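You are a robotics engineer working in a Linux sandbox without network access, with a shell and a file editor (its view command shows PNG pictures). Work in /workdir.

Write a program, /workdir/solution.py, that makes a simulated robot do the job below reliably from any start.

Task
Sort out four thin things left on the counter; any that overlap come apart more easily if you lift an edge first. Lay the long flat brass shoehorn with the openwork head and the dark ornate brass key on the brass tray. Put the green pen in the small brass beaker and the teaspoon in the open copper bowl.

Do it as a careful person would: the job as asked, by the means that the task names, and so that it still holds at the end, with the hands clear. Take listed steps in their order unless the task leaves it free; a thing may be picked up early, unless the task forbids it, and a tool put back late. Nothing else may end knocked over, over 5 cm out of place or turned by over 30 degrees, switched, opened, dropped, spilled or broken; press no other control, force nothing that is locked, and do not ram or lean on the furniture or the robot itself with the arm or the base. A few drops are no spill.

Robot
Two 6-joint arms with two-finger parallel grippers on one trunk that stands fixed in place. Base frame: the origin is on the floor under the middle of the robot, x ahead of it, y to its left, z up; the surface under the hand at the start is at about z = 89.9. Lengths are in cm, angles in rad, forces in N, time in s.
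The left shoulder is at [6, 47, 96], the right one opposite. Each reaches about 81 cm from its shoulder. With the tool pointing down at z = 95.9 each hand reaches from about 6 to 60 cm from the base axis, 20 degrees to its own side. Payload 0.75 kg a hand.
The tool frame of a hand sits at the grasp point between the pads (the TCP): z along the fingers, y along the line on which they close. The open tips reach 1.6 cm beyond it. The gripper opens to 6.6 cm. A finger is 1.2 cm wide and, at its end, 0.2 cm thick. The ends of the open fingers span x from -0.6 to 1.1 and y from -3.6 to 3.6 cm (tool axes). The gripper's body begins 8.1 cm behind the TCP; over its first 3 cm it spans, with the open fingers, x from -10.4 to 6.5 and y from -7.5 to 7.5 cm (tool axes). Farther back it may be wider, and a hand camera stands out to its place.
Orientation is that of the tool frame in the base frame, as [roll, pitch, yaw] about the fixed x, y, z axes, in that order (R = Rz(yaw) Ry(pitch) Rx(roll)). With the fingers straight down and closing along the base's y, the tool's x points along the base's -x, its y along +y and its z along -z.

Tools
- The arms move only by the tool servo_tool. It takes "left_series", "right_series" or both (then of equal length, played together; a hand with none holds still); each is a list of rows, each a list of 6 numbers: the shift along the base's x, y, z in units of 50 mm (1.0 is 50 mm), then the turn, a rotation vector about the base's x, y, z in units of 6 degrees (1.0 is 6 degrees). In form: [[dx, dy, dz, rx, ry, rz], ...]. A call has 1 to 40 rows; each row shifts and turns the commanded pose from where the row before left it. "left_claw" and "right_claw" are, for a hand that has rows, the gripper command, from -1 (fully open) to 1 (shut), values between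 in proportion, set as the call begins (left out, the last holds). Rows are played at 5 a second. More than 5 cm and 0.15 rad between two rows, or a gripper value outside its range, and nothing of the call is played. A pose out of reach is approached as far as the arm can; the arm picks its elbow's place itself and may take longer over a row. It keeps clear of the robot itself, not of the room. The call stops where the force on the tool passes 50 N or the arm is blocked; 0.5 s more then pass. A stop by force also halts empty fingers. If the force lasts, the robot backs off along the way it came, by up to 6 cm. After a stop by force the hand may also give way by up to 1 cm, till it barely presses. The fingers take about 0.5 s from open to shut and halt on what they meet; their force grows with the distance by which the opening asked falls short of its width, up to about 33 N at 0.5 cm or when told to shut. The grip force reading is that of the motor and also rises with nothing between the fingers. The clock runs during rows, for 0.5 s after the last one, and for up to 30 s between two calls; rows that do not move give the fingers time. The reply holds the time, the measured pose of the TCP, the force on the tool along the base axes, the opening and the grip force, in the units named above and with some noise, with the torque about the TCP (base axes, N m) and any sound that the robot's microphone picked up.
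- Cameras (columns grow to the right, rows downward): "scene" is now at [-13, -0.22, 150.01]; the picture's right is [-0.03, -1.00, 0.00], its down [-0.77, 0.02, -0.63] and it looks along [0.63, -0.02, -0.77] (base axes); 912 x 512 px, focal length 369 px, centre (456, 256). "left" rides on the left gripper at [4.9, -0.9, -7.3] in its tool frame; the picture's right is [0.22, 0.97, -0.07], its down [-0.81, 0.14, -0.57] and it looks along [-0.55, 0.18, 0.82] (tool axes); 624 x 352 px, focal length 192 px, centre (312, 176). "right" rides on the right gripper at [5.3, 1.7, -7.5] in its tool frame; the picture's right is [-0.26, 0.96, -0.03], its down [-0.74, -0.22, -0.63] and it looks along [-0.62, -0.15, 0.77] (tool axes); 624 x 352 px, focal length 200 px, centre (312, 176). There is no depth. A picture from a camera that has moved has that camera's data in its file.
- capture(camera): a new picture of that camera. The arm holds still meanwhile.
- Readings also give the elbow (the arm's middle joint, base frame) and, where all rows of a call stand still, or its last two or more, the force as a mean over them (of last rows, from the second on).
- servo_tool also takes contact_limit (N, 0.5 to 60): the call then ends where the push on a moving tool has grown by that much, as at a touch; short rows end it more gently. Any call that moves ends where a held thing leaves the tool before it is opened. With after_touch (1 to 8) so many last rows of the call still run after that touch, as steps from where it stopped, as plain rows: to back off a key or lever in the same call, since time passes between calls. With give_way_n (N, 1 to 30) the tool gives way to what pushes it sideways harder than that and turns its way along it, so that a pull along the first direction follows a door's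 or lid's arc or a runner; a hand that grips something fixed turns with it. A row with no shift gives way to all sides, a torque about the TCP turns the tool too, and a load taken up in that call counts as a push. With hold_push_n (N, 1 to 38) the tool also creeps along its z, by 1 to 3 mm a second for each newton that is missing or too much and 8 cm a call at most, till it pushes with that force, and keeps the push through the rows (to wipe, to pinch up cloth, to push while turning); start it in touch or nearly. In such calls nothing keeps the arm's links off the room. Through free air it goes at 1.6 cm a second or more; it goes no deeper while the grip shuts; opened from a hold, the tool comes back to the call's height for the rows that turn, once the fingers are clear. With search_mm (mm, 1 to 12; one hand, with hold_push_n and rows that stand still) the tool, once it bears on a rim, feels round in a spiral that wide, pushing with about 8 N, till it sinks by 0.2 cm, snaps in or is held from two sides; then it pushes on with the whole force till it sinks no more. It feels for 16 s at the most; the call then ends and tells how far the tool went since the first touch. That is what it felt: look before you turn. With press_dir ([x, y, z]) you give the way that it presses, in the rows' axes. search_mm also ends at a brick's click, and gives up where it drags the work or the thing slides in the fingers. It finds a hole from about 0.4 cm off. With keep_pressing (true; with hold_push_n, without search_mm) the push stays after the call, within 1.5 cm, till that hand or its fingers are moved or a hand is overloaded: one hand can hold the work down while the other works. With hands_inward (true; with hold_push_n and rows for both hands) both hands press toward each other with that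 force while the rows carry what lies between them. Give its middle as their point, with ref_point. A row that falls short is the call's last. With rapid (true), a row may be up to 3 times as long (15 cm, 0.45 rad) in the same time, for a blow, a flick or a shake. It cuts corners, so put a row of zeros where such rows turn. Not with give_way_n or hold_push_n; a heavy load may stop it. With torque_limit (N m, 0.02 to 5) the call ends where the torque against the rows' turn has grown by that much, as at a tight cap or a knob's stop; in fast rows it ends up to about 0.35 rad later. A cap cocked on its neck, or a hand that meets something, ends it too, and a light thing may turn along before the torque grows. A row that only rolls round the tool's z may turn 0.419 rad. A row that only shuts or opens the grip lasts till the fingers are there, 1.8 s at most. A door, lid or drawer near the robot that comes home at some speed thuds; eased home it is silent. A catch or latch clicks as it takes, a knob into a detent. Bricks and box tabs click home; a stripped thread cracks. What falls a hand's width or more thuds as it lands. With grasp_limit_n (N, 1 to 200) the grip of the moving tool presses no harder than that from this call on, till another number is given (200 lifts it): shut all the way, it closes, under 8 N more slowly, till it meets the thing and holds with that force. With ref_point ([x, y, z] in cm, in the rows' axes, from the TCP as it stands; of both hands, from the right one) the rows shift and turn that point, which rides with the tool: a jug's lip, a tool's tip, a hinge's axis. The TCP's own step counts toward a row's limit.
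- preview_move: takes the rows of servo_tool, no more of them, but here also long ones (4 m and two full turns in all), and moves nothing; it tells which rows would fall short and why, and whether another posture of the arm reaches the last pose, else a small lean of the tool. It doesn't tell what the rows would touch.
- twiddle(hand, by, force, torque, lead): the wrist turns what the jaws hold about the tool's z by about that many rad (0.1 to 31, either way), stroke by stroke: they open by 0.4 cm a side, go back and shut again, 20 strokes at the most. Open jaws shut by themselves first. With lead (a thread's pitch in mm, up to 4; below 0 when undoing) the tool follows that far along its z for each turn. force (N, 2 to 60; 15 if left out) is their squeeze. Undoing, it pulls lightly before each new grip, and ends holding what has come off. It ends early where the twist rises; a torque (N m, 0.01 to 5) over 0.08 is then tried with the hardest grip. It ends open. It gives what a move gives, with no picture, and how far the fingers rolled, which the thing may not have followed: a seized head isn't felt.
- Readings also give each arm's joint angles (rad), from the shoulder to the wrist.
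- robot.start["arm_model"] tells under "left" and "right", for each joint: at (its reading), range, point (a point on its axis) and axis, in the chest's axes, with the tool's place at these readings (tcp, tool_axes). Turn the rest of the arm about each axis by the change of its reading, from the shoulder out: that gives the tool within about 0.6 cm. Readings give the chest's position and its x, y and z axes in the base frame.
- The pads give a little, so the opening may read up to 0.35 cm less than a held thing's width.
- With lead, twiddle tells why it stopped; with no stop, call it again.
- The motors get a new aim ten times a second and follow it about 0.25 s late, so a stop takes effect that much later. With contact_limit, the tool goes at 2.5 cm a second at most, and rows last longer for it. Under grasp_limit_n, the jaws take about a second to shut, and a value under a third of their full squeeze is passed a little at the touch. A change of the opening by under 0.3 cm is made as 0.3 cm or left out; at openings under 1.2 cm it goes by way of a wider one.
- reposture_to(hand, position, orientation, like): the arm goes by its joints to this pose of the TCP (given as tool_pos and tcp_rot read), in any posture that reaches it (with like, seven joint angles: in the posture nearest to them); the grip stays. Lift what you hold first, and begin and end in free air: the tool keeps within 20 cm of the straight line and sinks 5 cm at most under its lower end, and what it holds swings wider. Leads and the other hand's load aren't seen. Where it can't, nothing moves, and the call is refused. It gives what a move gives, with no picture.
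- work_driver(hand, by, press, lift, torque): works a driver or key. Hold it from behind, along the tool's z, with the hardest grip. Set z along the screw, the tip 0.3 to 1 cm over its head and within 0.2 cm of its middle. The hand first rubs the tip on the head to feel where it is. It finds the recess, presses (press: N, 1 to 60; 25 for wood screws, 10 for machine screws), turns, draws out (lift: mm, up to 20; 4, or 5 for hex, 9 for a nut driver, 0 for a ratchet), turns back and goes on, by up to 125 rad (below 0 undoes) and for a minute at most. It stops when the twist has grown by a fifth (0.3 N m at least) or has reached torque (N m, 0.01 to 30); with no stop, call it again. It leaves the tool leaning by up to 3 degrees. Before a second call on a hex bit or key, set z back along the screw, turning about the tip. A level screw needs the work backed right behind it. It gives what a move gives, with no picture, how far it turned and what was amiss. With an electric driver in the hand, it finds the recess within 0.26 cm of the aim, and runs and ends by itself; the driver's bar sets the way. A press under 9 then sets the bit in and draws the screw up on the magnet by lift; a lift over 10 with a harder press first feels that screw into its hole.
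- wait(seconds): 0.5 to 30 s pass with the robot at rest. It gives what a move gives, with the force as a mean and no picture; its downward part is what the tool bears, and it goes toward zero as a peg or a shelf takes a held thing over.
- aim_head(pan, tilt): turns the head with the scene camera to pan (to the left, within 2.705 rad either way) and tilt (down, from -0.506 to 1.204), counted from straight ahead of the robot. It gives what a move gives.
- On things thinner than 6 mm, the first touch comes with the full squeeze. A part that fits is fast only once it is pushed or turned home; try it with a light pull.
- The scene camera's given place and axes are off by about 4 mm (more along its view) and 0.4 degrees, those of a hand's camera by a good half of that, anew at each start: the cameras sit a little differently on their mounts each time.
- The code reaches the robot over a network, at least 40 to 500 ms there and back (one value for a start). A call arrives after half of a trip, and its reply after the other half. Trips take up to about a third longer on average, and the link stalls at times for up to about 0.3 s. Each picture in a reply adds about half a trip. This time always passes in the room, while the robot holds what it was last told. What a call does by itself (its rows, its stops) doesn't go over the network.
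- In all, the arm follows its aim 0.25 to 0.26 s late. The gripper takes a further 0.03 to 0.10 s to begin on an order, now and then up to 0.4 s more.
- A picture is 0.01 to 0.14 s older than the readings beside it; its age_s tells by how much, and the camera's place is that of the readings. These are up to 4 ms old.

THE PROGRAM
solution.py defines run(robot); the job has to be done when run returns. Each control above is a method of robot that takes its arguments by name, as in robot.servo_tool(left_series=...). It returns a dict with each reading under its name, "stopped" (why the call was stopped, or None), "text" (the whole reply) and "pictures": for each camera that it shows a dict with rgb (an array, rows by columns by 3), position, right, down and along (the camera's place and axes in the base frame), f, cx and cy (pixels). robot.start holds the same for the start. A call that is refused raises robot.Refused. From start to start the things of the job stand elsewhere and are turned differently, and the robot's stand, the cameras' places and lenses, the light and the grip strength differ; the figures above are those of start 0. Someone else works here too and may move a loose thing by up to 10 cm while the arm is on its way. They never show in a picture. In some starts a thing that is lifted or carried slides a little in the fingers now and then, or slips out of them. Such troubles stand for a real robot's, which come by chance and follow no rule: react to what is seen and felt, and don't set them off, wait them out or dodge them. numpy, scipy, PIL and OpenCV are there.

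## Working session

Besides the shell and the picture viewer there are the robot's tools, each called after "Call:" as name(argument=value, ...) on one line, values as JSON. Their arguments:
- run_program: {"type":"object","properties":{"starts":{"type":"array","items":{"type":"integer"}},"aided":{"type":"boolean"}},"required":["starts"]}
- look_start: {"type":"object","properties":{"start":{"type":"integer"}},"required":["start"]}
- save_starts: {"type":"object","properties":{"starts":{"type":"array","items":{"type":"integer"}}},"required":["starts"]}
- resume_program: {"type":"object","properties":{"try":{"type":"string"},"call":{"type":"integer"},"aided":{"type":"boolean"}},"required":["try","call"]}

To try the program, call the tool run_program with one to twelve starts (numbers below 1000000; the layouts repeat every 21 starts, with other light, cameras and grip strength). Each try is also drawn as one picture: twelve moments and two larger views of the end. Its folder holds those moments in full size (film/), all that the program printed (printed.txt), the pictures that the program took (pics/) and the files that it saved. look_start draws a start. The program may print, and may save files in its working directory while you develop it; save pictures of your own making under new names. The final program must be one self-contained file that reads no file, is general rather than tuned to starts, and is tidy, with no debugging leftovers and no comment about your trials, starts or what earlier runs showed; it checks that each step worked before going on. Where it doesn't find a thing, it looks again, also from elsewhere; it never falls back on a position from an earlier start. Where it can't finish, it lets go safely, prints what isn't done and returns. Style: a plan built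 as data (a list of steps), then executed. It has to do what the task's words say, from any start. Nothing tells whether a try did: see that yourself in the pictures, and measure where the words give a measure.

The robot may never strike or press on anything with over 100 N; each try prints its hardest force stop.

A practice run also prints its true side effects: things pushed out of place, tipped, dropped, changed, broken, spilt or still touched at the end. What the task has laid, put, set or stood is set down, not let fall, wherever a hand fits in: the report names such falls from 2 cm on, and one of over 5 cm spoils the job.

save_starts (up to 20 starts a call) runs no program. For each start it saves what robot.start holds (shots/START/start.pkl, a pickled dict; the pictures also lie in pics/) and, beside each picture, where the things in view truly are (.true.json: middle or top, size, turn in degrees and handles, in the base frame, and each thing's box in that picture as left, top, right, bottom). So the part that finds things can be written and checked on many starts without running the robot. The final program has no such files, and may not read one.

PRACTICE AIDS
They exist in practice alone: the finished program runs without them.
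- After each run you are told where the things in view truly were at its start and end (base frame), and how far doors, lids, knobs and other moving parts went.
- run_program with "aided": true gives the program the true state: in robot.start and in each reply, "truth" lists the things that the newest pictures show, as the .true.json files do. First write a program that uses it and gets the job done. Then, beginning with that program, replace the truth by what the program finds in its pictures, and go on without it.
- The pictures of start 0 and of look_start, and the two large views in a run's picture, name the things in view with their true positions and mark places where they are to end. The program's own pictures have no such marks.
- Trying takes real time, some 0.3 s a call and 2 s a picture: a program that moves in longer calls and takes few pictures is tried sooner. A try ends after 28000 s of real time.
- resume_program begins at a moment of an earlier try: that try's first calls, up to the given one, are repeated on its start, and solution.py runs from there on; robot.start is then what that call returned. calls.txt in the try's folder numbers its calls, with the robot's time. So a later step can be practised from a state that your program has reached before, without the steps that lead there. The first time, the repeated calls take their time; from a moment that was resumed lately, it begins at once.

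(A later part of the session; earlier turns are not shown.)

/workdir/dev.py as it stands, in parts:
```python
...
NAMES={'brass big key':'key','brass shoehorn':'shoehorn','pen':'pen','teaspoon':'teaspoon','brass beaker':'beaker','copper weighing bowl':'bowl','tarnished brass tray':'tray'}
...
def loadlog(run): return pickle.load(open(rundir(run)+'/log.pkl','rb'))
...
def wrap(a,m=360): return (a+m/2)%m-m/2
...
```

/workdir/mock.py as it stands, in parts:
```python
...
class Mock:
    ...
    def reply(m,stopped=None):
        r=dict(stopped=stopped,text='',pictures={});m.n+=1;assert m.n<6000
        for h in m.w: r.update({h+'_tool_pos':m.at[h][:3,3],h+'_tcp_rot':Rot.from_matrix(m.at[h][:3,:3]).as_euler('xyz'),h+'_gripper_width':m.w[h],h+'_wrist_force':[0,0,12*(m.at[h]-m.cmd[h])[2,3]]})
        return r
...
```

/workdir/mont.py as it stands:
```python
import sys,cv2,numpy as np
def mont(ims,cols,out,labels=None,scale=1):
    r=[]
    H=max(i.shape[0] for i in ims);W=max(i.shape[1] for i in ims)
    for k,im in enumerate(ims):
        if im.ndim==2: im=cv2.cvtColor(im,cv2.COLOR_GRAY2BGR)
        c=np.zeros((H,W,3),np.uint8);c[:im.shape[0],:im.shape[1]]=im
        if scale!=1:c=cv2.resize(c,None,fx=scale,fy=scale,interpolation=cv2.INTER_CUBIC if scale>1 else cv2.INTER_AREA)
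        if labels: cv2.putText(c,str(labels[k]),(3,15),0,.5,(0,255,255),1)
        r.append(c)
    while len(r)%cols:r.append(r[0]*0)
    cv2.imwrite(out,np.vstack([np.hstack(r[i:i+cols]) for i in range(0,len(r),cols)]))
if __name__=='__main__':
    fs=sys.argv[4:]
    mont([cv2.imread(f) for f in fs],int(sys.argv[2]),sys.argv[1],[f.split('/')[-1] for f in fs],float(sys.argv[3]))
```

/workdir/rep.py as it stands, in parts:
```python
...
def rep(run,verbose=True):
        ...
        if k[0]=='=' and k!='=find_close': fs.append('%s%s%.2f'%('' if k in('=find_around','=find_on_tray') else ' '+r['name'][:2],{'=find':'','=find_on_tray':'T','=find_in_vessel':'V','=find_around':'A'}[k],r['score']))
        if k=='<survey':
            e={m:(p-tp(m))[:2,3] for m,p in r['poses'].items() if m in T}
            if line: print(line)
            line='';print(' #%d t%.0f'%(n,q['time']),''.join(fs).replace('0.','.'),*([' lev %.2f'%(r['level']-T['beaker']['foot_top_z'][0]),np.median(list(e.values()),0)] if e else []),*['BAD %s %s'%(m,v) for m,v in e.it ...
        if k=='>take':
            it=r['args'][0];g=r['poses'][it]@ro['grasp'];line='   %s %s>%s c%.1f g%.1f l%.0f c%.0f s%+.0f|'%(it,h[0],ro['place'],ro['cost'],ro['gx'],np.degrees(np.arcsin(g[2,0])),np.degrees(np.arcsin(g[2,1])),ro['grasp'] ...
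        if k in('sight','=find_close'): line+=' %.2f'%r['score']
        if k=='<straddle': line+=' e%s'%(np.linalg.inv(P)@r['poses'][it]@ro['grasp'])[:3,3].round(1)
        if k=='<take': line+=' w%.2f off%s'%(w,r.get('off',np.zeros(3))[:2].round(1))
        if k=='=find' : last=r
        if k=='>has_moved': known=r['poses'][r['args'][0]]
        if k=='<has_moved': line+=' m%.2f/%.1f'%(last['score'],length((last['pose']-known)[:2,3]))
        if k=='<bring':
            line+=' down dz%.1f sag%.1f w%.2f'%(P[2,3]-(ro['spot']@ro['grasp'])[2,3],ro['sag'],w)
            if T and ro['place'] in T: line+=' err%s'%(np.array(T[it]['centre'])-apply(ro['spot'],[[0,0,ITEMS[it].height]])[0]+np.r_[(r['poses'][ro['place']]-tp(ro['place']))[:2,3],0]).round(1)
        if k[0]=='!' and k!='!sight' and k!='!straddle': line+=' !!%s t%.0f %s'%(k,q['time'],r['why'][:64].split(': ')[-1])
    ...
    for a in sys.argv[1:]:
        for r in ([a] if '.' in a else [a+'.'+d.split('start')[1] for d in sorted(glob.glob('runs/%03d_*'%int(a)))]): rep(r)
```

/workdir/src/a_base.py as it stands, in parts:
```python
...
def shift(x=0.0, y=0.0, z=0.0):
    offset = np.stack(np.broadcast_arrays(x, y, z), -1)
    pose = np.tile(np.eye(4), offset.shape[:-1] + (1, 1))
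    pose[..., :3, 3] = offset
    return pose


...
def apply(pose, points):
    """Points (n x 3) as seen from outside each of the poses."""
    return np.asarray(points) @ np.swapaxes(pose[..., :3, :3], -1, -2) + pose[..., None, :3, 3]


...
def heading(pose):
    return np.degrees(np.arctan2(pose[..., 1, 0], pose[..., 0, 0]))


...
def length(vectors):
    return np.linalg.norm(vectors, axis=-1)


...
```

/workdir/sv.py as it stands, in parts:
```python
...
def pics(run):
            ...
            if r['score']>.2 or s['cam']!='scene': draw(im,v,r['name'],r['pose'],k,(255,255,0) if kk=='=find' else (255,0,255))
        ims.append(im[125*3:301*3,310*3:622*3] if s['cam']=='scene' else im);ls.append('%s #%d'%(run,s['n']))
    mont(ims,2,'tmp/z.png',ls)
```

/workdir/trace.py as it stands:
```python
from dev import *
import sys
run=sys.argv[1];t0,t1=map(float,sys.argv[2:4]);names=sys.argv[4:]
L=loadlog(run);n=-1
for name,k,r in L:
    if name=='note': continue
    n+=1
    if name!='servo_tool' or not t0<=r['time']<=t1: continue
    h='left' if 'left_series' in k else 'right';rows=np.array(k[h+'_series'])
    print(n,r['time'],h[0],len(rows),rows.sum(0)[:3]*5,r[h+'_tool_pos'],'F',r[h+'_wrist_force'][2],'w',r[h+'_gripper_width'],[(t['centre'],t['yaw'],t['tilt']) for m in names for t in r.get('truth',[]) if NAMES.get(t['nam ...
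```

```bash
cd /workdir && cat > t13.py <<'E'
"""in-hand drift of the held item, and jumps of things"""
from dev import *
import sys
for a in sys.argv[1:]:
  for run in ([a] if '.' in a else [a+'.'+d.split('start')[1] for d in sorted(glob.glob('runs/%03d_*'%int(a)))]):
    L=loadlog(run);T={};held=None;out=[];n=-1
    for name,k,r in L:
        if name=='note':
            if 'held' in r and r['route']: ro=r['route']
            if k=='<straddle': held=r['args'][0];ref=None;out.append('\n %s %s:'%(run,held))
            if k=='>let_go': held=None
            continue
        n+=1
        if 'time' in r:q=r
        for t in r.get('truth',[]):
            m=NAMES.get(t['name'])
            if not m: continue
            if m in T and m!=held and length(np.subtract(t['centre'],T[m]['centre']))>1.8: out.append(' [#%d %s jumps %s yaw %+.0f]'%(n,m,np.subtract(t['centre'],T[m]['centre']),wrap(t['yaw']-T[m]['yaw'])))
            T[m]=t
            if m==held and name=='servo_tool':
                h=ro['side'];P=shift(*q[h+'_tool_pos']);P[:3,:3]=Rot.from_euler('xyz',q[h+'_tcp_rot']).as_matrix()
                c=apply(np.linalg.inv(P),[t['centre']])[0]
                if ref is not None and length(c-ref)>.55: out.append(' #%d d%s w%.2f'%(n,(c-ref).round(1),q[h+'_gripper_width']))
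                ref=c
    print(''.join(l+'\n' for l in ''.join(out).split('\n') if not l.endswith(':') and l),end='')
E
python3 t13.py 12; python3 trace.py 12.4 158 175 pen | cut -c1-260
```

```text
 12.10 teaspoon: [#169 teaspoon jumps [ 0.6 -0.4 -1.9] yaw -6]
 12.13 shoehorn: [#44 key jumps [ 0.2 -3.1  0. ] yaw +27]
 12.14 shoehorn: [#64 key jumps [-4.4  5.8  0. ] yaw +3]
 12.14 pen: #129 d[-0.4  0.3  0.4] w0.98
 12.14 teaspoon: #171 d[ 0.3 -1.  -0.8] w0.61 [#182 teaspoon jumps [ 0.7  0.2 -2.6] yaw -3]
 12.3 shoehorn: [#43 key jumps [ 0.1 -2.3  0. ] yaw +21]
 12.3 pen: #118 d[-1.5  0.1  0.5] w1.09
 12.3 teaspoon: #160 d[-0.3 -0.5 -0.3] w0.44 [#170 teaspoon jumps [ 0.2  1.2 -3.2] yaw +7]
 12.4 pen: #115 d[1.4 0.2 3. ] w0.13
 12.4 pen: #146 d[ 1.4  1.7 -1.4] w1.12 [#169 teaspoon jumps [-10.3  -2.7   0. ] yaw +16]
 12.4 teaspoon: #200 d[ 0.3  3.2 -0.6] w0.13 [#214 teaspoon jumps [ 1.1  0.5 -2. ] yaw -3]
 12.5 key: #80 d[-0.9 -0.5 -0.4] w0.86
 12.5 teaspoon: #157 d[ 0.  -0.2 -0.6] w0.50 [#169 teaspoon jumps [ 0.9  1.5 -2.8] yaw -3]
 12.6 pen: #116 d[0.  0.5 0.7] w1.08
 12.6 teaspoon: #157 d[ 0.3  0.9 -0.2] w0.46 [#167 teaspoon jumps [ 1.   0.8 -2.9] yaw +0]
 12.9 key: #111 d[1.  0.6 0. ] w1.00
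 12.9 pen: #147 d[ 0.2  0.9 -0. ] w1.07
106 158.1 l 2 [-0.18  0.27 -0.3 ] [29.17, 4.9, 92.15] F 5.0 w 3.19 [([28.9, 0.7, 90.7], -83.0, 0)]
107 159.1 l 2 [ 0.01 -0.13 -0.32] [29.22, 4.81, 92.18] F 3.9 w 3.19 [([28.9, 0.7, 90.7], -83.0, 0)]
108 160.1 l 2 [-0.04 -0.04 -0.3 ] [29.28, 4.72, 92.12] F 5.5 w 3.19 [([28.9, 0.7, 90.7], -83.0, 0)]
109 161.1 l 2 [-0.1   0.05 -0.3 ] [29.25, 4.77, 91.94] F 11.0 w 3.19 [([28.9, 0.7, 90.7], -83.0, 0)]
110 162.1 l 2 [-0.07  0.   -0.3 ] [29.27, 4.77, 91.93] F 15.3 w 3.19 [([28.9, 0.7, 90.7], -83.0, 0)]
111 163.1 l 2 [-0.09  0.   -0.3 ] [29.27, 4.77, 91.93] F 18.4 w 3.17 [([28.9, 0.7, 90.7], -83.0, 0)]
113 164.9 l 4 [0. 0. 0.] [28.45, 4.46, 92.03] F 20.2 w 1.14 [([27.8, 0.3, 90.7], -85.0, 36)]
114 166.5 l 5 [ 0.14 -0.25  4.83] [29.0, 4.41, 94.1] F -4.7 w 1.14 [([28.5, 0.2, 93.0], -85.0, 38)]
115 168.1 l 5 [-0.    0.    0.93] [28.99, 4.45, 95.09] F -4.1 w 0.13 [([28.6, 1.0, 90.8], -84.0, 30)]
117 169.1 l 38 [24.55 23.36 13.11] [28.94, 4.5, 95.19] F -3.6 w 0.0 [([28.4, 0.9, 90.7], -82.0, 18)] stopped in row 1 (left hand): the held thing left the tool; the commanded pose is now the measured one
118 170.7 l 4 [0. 0. 0.] [28.92, 4.42, 95.21] F 2.5 w 2.2 [([28.4, 0.9, 90.7], -82.0, 18)]
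119 172.3 l 5 [-0.04  0.06  3.52] [29.01, 4.49, 97.43] F -7.3 w 2.2 [([28.4, 0.9, 90.7], -82.0, 18)]
120 173.9 l 5 [-0.03  0.04  0.78] [28.95, 4.52, 98.09] F -8.2 w 2.2 [([28.4, 0.9, 90.7], -82.0, 18)]
```

```bash
cd /workdir && python3 trace.py 12.9 118 131 key | cut -c1-200; grep -n capture runs/012_start9/calls.txt | sed -n 14,22p | cut -c1-80
```

```text
75 118.8 r 2 [-0.26 -0.02  0.  ] [43.35, -6.16, 91.67] F 5.0 w 2.6 [([43.7, -6.7, 89.3], -93.0, 89)]
76 119.8 r 2 [ 0.02  0.06 -0.43] [43.36, -6.14, 91.47] F 5.9 w 2.6 [([43.7, -6.7, 89.3], -93.0, 89)]
77 120.8 r 2 [ 0.01  0.04 -0.38] [43.39, -6.06, 91.34] F 6.7 w 2.6 [([43.7, -6.7, 89.3], -93.0, 89)]
78 121.8 r 2 [-0.02 -0.04 -0.33] [43.39, -6.1, 91.03] F 5.6 w 2.6 [([43.7, -6.7, 89.3], -93.0, 89)]
79 122.9 r 2 [-0.02 -0.   -0.33] [43.38, -6.12, 90.78] F 8.0 w 2.58 [([43.7, -6.7, 89.3], -93.0, 89)]
80 123.9 r 2 [-0.01  0.02 -0.31] [43.4, -6.09, 90.73] F 15.5 w 2.54 [([43.7, -6.7, 89.3], -93.0, 89)]
81 125.0 r 2 [-0.03 -0.01 -0.3 ] [43.44, -6.01, 90.72] F 16.7 w 2.53 [([43.7, -6.7, 89.3], -93.0, 89)]
82 126.0 r 2 [-0.07 -0.09 -0.3 ] [43.44, -6.01, 90.71] F 18.3 w 2.54 [([43.7, -6.7, 89.3], -93.0, 89)]
84 128.0 r 4 [0. 0. 0.] [43.46, -5.95, 90.96] F 9.3 w 0.0 [([44.0, -6.8, 89.2], -90.0, 89)]
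85 129.6 r 4 [0. 0. 0.] [43.43, -5.84, 90.94] F 17.5 w 1.9 [([43.9, -7.4, 89.2], -90.0, 89)]
68:68 112.0 s capture
69:69 112.3 s capture
71:71 115.1 s capture
74:74 117.6 s capture
83:83 126.1 s capture
90:90 141.4 s capture
92:92 152.4 s capture
93:93 152.7 s capture
95:95 155.4 s capture
```

```bash
cd /workdir && sed -i 's/k=3 if s\[.cam.\]==.scene. else 1.5/k=2 if s["cam"]=="scene" else 1/; s/im\[125\*3:301\*3,310\*3:622\*3\]/im[125*2:301*2,310*2:622*2]/; s/mont(ims,2/mont(ims,3/' sv.py && python3 - <<'E'
from sv import *
for r in('12.5','12.3','12.4','12.14'):
    P=pics(r);print(r,[(n,s['state']['held'][:2]) for n,s in P.items() if s['state'] and s['state']['held'] and s['cam']!='scene'])
E
python3 sv.py 12.9 83 12.13 40 45 
```

```text
12.5 [(44, 'sh'), (48, 'sh'), (53, 'sh'), (79, 'ke'), (83, 'ke'), (88, 'ke'), (113, 'pe'), (117, 'pe'), (129, 'pe'), (156, 'te'), (161, 'te'), (168, 'te')]
12.3 [(46, 'sh'), (50, 'sh'), (56, 'sh'), (84, 'ke'), (88, 'ke'), (92, 'ke'), (117, 'pe'), (122, 'pe'), (131, 'pe'), (159, 'te'), (163, 'te'), (169, 'te')]
12.4 [(42, 'sh'), (46, 'sh'), (50, 'sh'), (78, 'ke'), (82, 'ke'), (87, 'ke'), (116, 'pe'), (145, 'pe'), (149, 'pe'), (157, 'pe'), (199, 'te'), (205, 'te'), (213, 'te')]
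12.14 [(45, 'sh'), (49, 'sh'), (54, 'sh'), (92, 'ke'), (96, 'ke'), (100, 'ke'), (128, 'pe'), (133, 'pe'), (140, 'pe'), (170, 'te'), (174, 'te'), (181, 'te')]
```

View /workdir/tmp/z.png

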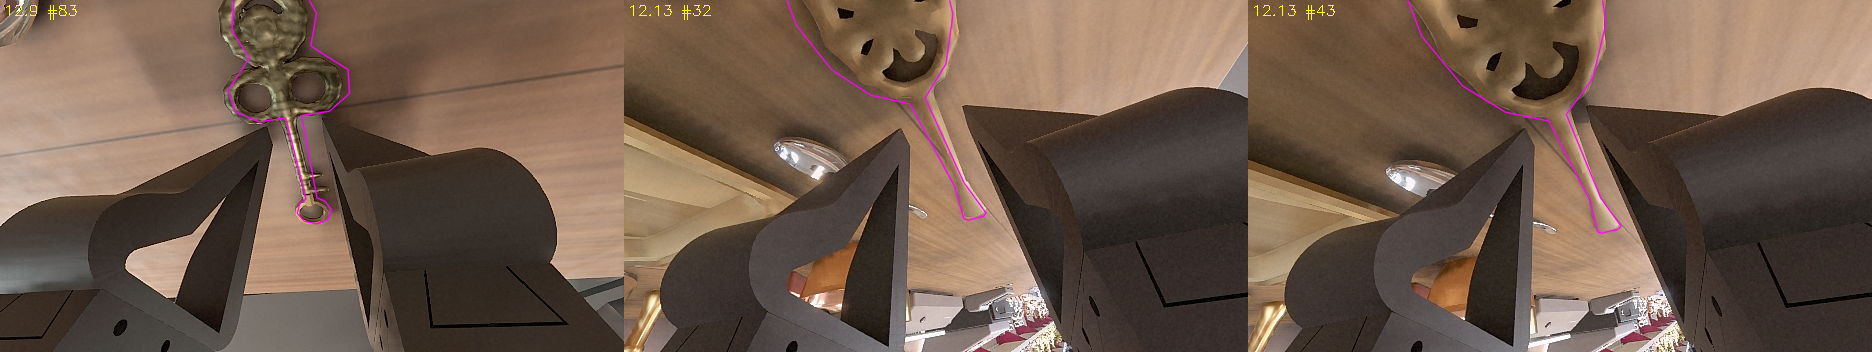

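```bash
cd /workdir && python3 trace.py 12.13 66 80 key shoehorn| cut -c1-200
```

```text
38 66.2 r 2 [-0.18 -0.09 -0.3 ] [41.48, -4.46, 91.56] F 5.9 w 2.81 [([41.1, -13.5, 90.2], -89.0, 89), ([41.4, -1.2, 90.2], -9.0, 89)]
39 67.2 r 2 [-0.18 -0.03 -0.3 ] [41.45, -4.49, 91.29] F 12.1 w 2.76 [([41.1, -13.5, 90.2], -89.0, 89), ([41.4, -1.2, 90.2], -9.0, 89)]
40 68.2 r 2 [-0.15  0.   -0.3 ] [41.45, -4.5, 91.29] F 13.4 w 2.76 [([41.1, -13.5, 90.2], -89.0, 89), ([41.4, -1.2, 90.2], -9.0, 89)]
41 69.2 r 2 [-0.15  0.01 -0.3 ] [41.44, -4.5, 91.28] F 15.0 w 2.77 [([41.1, -13.5, 90.2], -89.0, 89), ([41.4, -1.2, 90.2], -9.0, 89)]
42 70.1 r 2 [-0.14  0.01 -0.3 ] [41.43, -4.5, 91.28] F 16.4 w 2.77 [([41.1, -13.5, 90.2], -89.0, 89), ([41.4, -1.2, 90.2], -9.0, 89)]
44 72.3 r 4 [0. 0. 0.] [41.58, -4.55, 91.27] F 13.7 w 0.76 [([41.3, -16.6, 90.2], -62.0, 89), ([41.7, -2.1, 90.2], -8.0, 89)]
45 73.9 r 5 [0.21 0.23 4.73] [40.99, -4.35, 92.48] F -3.8 w 0.76 [([41.3, -16.6, 90.2], -62.0, 89), ([41.1, -1.9, 91.5], -8.0, 91)]
46 75.6 r 5 [0.01 0.01 1.79] [40.96, -4.38, 94.05] F -7.5 w 0.76 [([41.3, -16.6, 90.2], -62.0, 89), ([41.1, -1.9, 93.1], -8.0, 92)]
48 78.1 r 9 [ 16.14 -14.06  -0.64] [56.87, -18.27, 95.86] F -6.5 w 0.76 [([41.3, -16.6, 90.2], -62.0, 89), ([58.0, -16.4, 94.6], -32.0, 88)]
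49 79.3 r 3 [0.5  0.31 0.08] [57.48, -17.94, 95.89] F -6.9 w 0.76 [([41.3, -16.6, 90.2], -62.0, 89), ([58.6, -16.1, 94.6], -32.0, 88)]
```

```bash
cd /workdir && python3 sv.py 12.3 117 122 131 12.5 113 117 129 12.4 145 149 157 12.4 199 205 213
```

```text
(no output)
```

View /workdir/tmp/z.png

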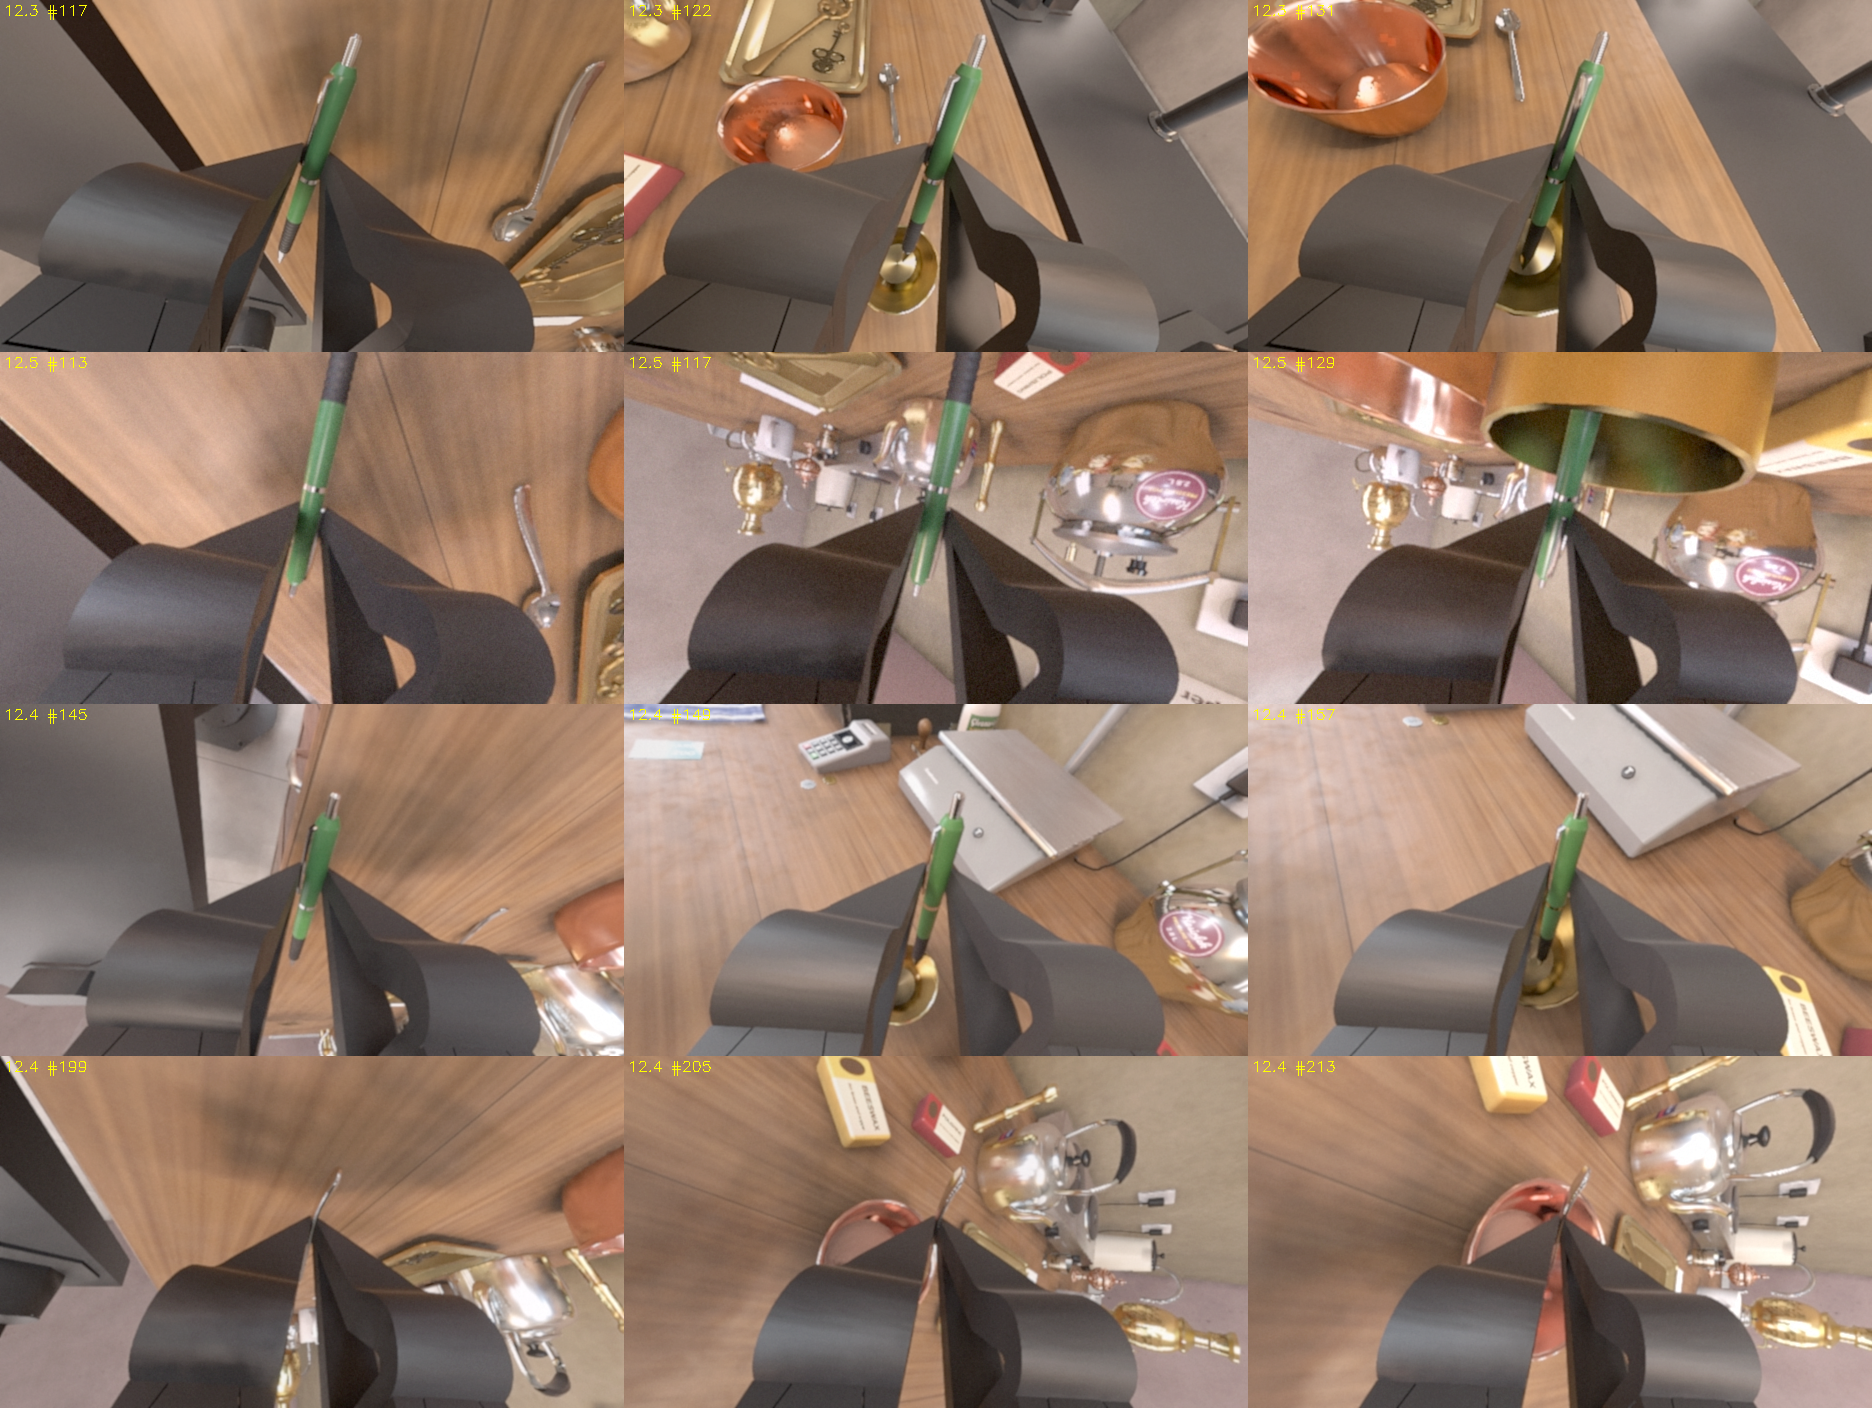

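```bash
cd /workdir && cat > t14.py <<'E'
from dev import *
import sys
def tr(run,a,b,*names):
    n=-1;print(run)
    for name,k,r in loadlog(run):
        if name=='note':
            if k=='<bring' and a<=n<=b: s=r['route']['spot'];print('  spot tilt',np.degrees(np.arcsin(-s[2,0])).round(),'hdg',heading(s).round(),'lev',round(r['level'],2))
            continue
        n+=1
        if name=='servo_tool' and a<=n<=b:
            h='left' if 'left_series' in k else 'right'
            print(n,r[h+'_tool_pos'],'F',r[h+'_wrist_force'][2],'w',r[h+'_gripper_width'],*[(t['centre'],t['yaw'],t['tilt']) for m in names for t in r.get('truth',[]) if NAMES.get(t['name'])==m])
if __name__=='__main__':
    for a in sys.argv[1:]:
        a=a.split(',');tr(a[0],int(a[1]),int(a[2]),*a[3:])
E
python3 t14.py 12.5,120,131,pen,beaker 12.3,125,133,pen,beaker 12.3,166,171,teaspoon 12.14,178,183,teaspoon 12.5,166,170,teaspoon 12.9,190,202,teaspoon
```

```text
12.5
120 [63.29, 11.75, 103.03] F 1.6 w 1.06 ([63.0, 11.2, 99.1], 138.0, 68) ([62.7, 13.2, 94.7], -13.0, 0)
121 [63.21, 11.74, 102.57] F 2.4 w 1.06 ([63.0, 11.2, 98.6], 137.0, 68) ([62.6, 13.2, 94.7], -13.0, 0)
122 [63.29, 11.74, 102.5] F 2.6 w 1.06 ([63.1, 11.2, 98.6], 137.0, 69) ([62.6, 13.2, 94.7], -13.0, 0)
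123 [63.34, 11.72, 102.47] F 4.9 w 1.06 ([63.1, 11.1, 98.6], 136.0, 68) ([62.6, 13.2, 94.7], -13.0, 0)
124 [63.39, 11.75, 102.36] F 5.8 w 1.06 ([63.1, 11.1, 98.5], 137.0, 67) ([62.5, 13.3, 94.7], -13.0, 0)
125 [63.43, 11.76, 102.31] F 7.9 w 1.04 ([63.1, 11.2, 98.5], 137.0, 67) ([62.5, 13.3, 94.7], -13.0, 0)
126 [63.39, 11.73, 102.26] F 9.0 w 1.04 ([63.1, 11.2, 98.5], 136.0, 66) ([62.5, 13.3, 94.7], -13.0, 0)
127 [63.13, 11.78, 101.54] F 5.8 w 0.86 ([62.6, 11.6, 98.1], 135.0, 68) ([61.6, 13.4, 94.7], -15.0, 0)
  spot tilt 70.0 hdg 133.0 lev 90.77
130 [62.95, 11.65, 101.2] F 3.0 w 2.16 ([62.6, 11.6, 98.1], 135.0, 68) ([61.6, 13.4, 94.7], -15.0, 0)
131 [62.9, 11.6, 101.25] F -1.1 w 2.16 ([62.6, 11.6, 98.1], 135.0, 68) ([61.6, 13.4, 94.7], -15.0, 0)
12.3
125 [49.74, 17.32, 102.55] F 5.9 w 1.09 ([49.0, 16.7, 98.9], 65.0, 60) ([50.4, 19.2, 94.0], -9.0, 0)
126 [49.64, 17.39, 101.32] F 5.7 w 1.09 ([48.9, 16.8, 97.7], 64.0, 60) ([50.0, 18.6, 94.0], -9.0, 0)
127 [49.66, 17.39, 101.04] F 8.4 w 1.09 ([48.9, 16.8, 97.5], 64.0, 60) ([49.9, 18.5, 94.0], -9.0, 0)
128 [49.65, 17.33, 101.03] F 10.3 w 1.07 ([48.9, 16.7, 97.5], 64.0, 60) ([49.9, 18.4, 94.0], -9.0, 1)
129 [49.63, 17.21, 100.9] F 11.4 w 1.04 ([48.9, 16.6, 97.4], 64.0, 58) ([49.9, 18.4, 94.0], -10.0, 1)
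  spot tilt 70.0 hdg 71.0 lev 90.14
132 [49.56, 17.28, 100.3] F 5.4 w 2.16 ([49.3, 16.7, 97.4], 73.0, 66) ([49.9, 18.5, 94.0], -10.0, 0)
133 [49.55, 17.33, 100.25] F -3.4 w 2.16 ([49.3, 16.7, 97.4], 73.0, 66) ([49.9, 18.5, 94.0], -10.0, 0)
12.3
166 [60.82, 2.58, 97.41] F 4.4 w 0.44 ([61.7, 2.9, 97.5], -140.0, 65)
167 [60.89, 2.6, 96.92] F 4.3 w 0.44 ([61.7, 2.9, 97.0], -140.0, 65)
  spot tilt 60.0 hdg -131.0 lev 90.14
170 [60.85, 2.63, 96.89] F 1.4 w 1.74 ([61.9, 4.1, 93.8], -133.0, 29)
171 [60.92, 2.6, 96.99] F -2.0 w 1.74 ([61.9, 4.1, 93.8], -133.0, 29)
12.14
178 [59.6, 9.79, 98.47] F 3.2 w 0.61 ([60.1, 7.3, 96.6], -94.0, 65)
179 [59.56, 9.83, 98.07] F 2.8 w 0.61 ([60.1, 7.3, 96.2], -94.0, 65)
  spot tilt 44.0 hdg -93.0 lev 90.15
182 [59.57, 9.85, 98.09] F 1.7 w 1.71 ([60.8, 7.5, 93.6], -97.0, 34)
183 [59.62, 9.78, 98.16] F -4.7 w 1.71 ([60.8, 7.5, 93.6], -97.0, 34)
12.5
166 [60.29, 1.77, 97.14] F 6.2 w 0.5 ([60.4, 2.0, 97.5], -111.0, 55)
  spot tilt 52.0 hdg -115.0 lev 90.77
169 [60.29, 1.77, 97.14] F 3.5 w 1.69 ([61.3, 3.5, 94.7], -114.0, 32)
170 [60.26, 1.8, 97.13] F 2.4 w 1.69 ([61.3, 3.5, 94.7], -114.0, 32)
12.9
190 [61.06, 13.99, 101.79] F -9.5 w 0.47 ([61.6, 14.3, 100.8], -176.0, 41)
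193 [61.06, 13.96, 99.37] F 3.6 w 0.47 ([61.7, 14.3, 98.4], -176.0, 41)
194 [60.98, 14.02, 97.1] F 1.5 w 0.47 ([61.6, 14.4, 96.1], -175.0, 41)
195 [60.97, 14.02, 96.18] F 2.0 w 0.47 ([61.6, 14.4, 95.2], -175.0, 42)
196 [61.03, 14.0, 95.89] F 2.4 w 0.47 ([61.7, 14.4, 94.9], -175.0, 42)
197 [61.04, 13.98, 95.59] F 4.5 w 0.47 ([61.7, 14.4, 94.6], -175.0, 42)
198 [61.05, 14.0, 95.21] F 3.7 w 0.47 ([61.7, 14.4, 94.2], -175.0, 42)
  spot tilt 44.0 hdg -168.0 lev 88.95
201 [61.05, 14.0, 95.2] F 2.4 w 1.67 ([62.2, 14.6, 93.0], -174.0, 36)
202 [61.05, 13.96, 95.12] F -0.8 w 1.67 ([62.2, 14.6, 93.0], -174.0, 36)
```

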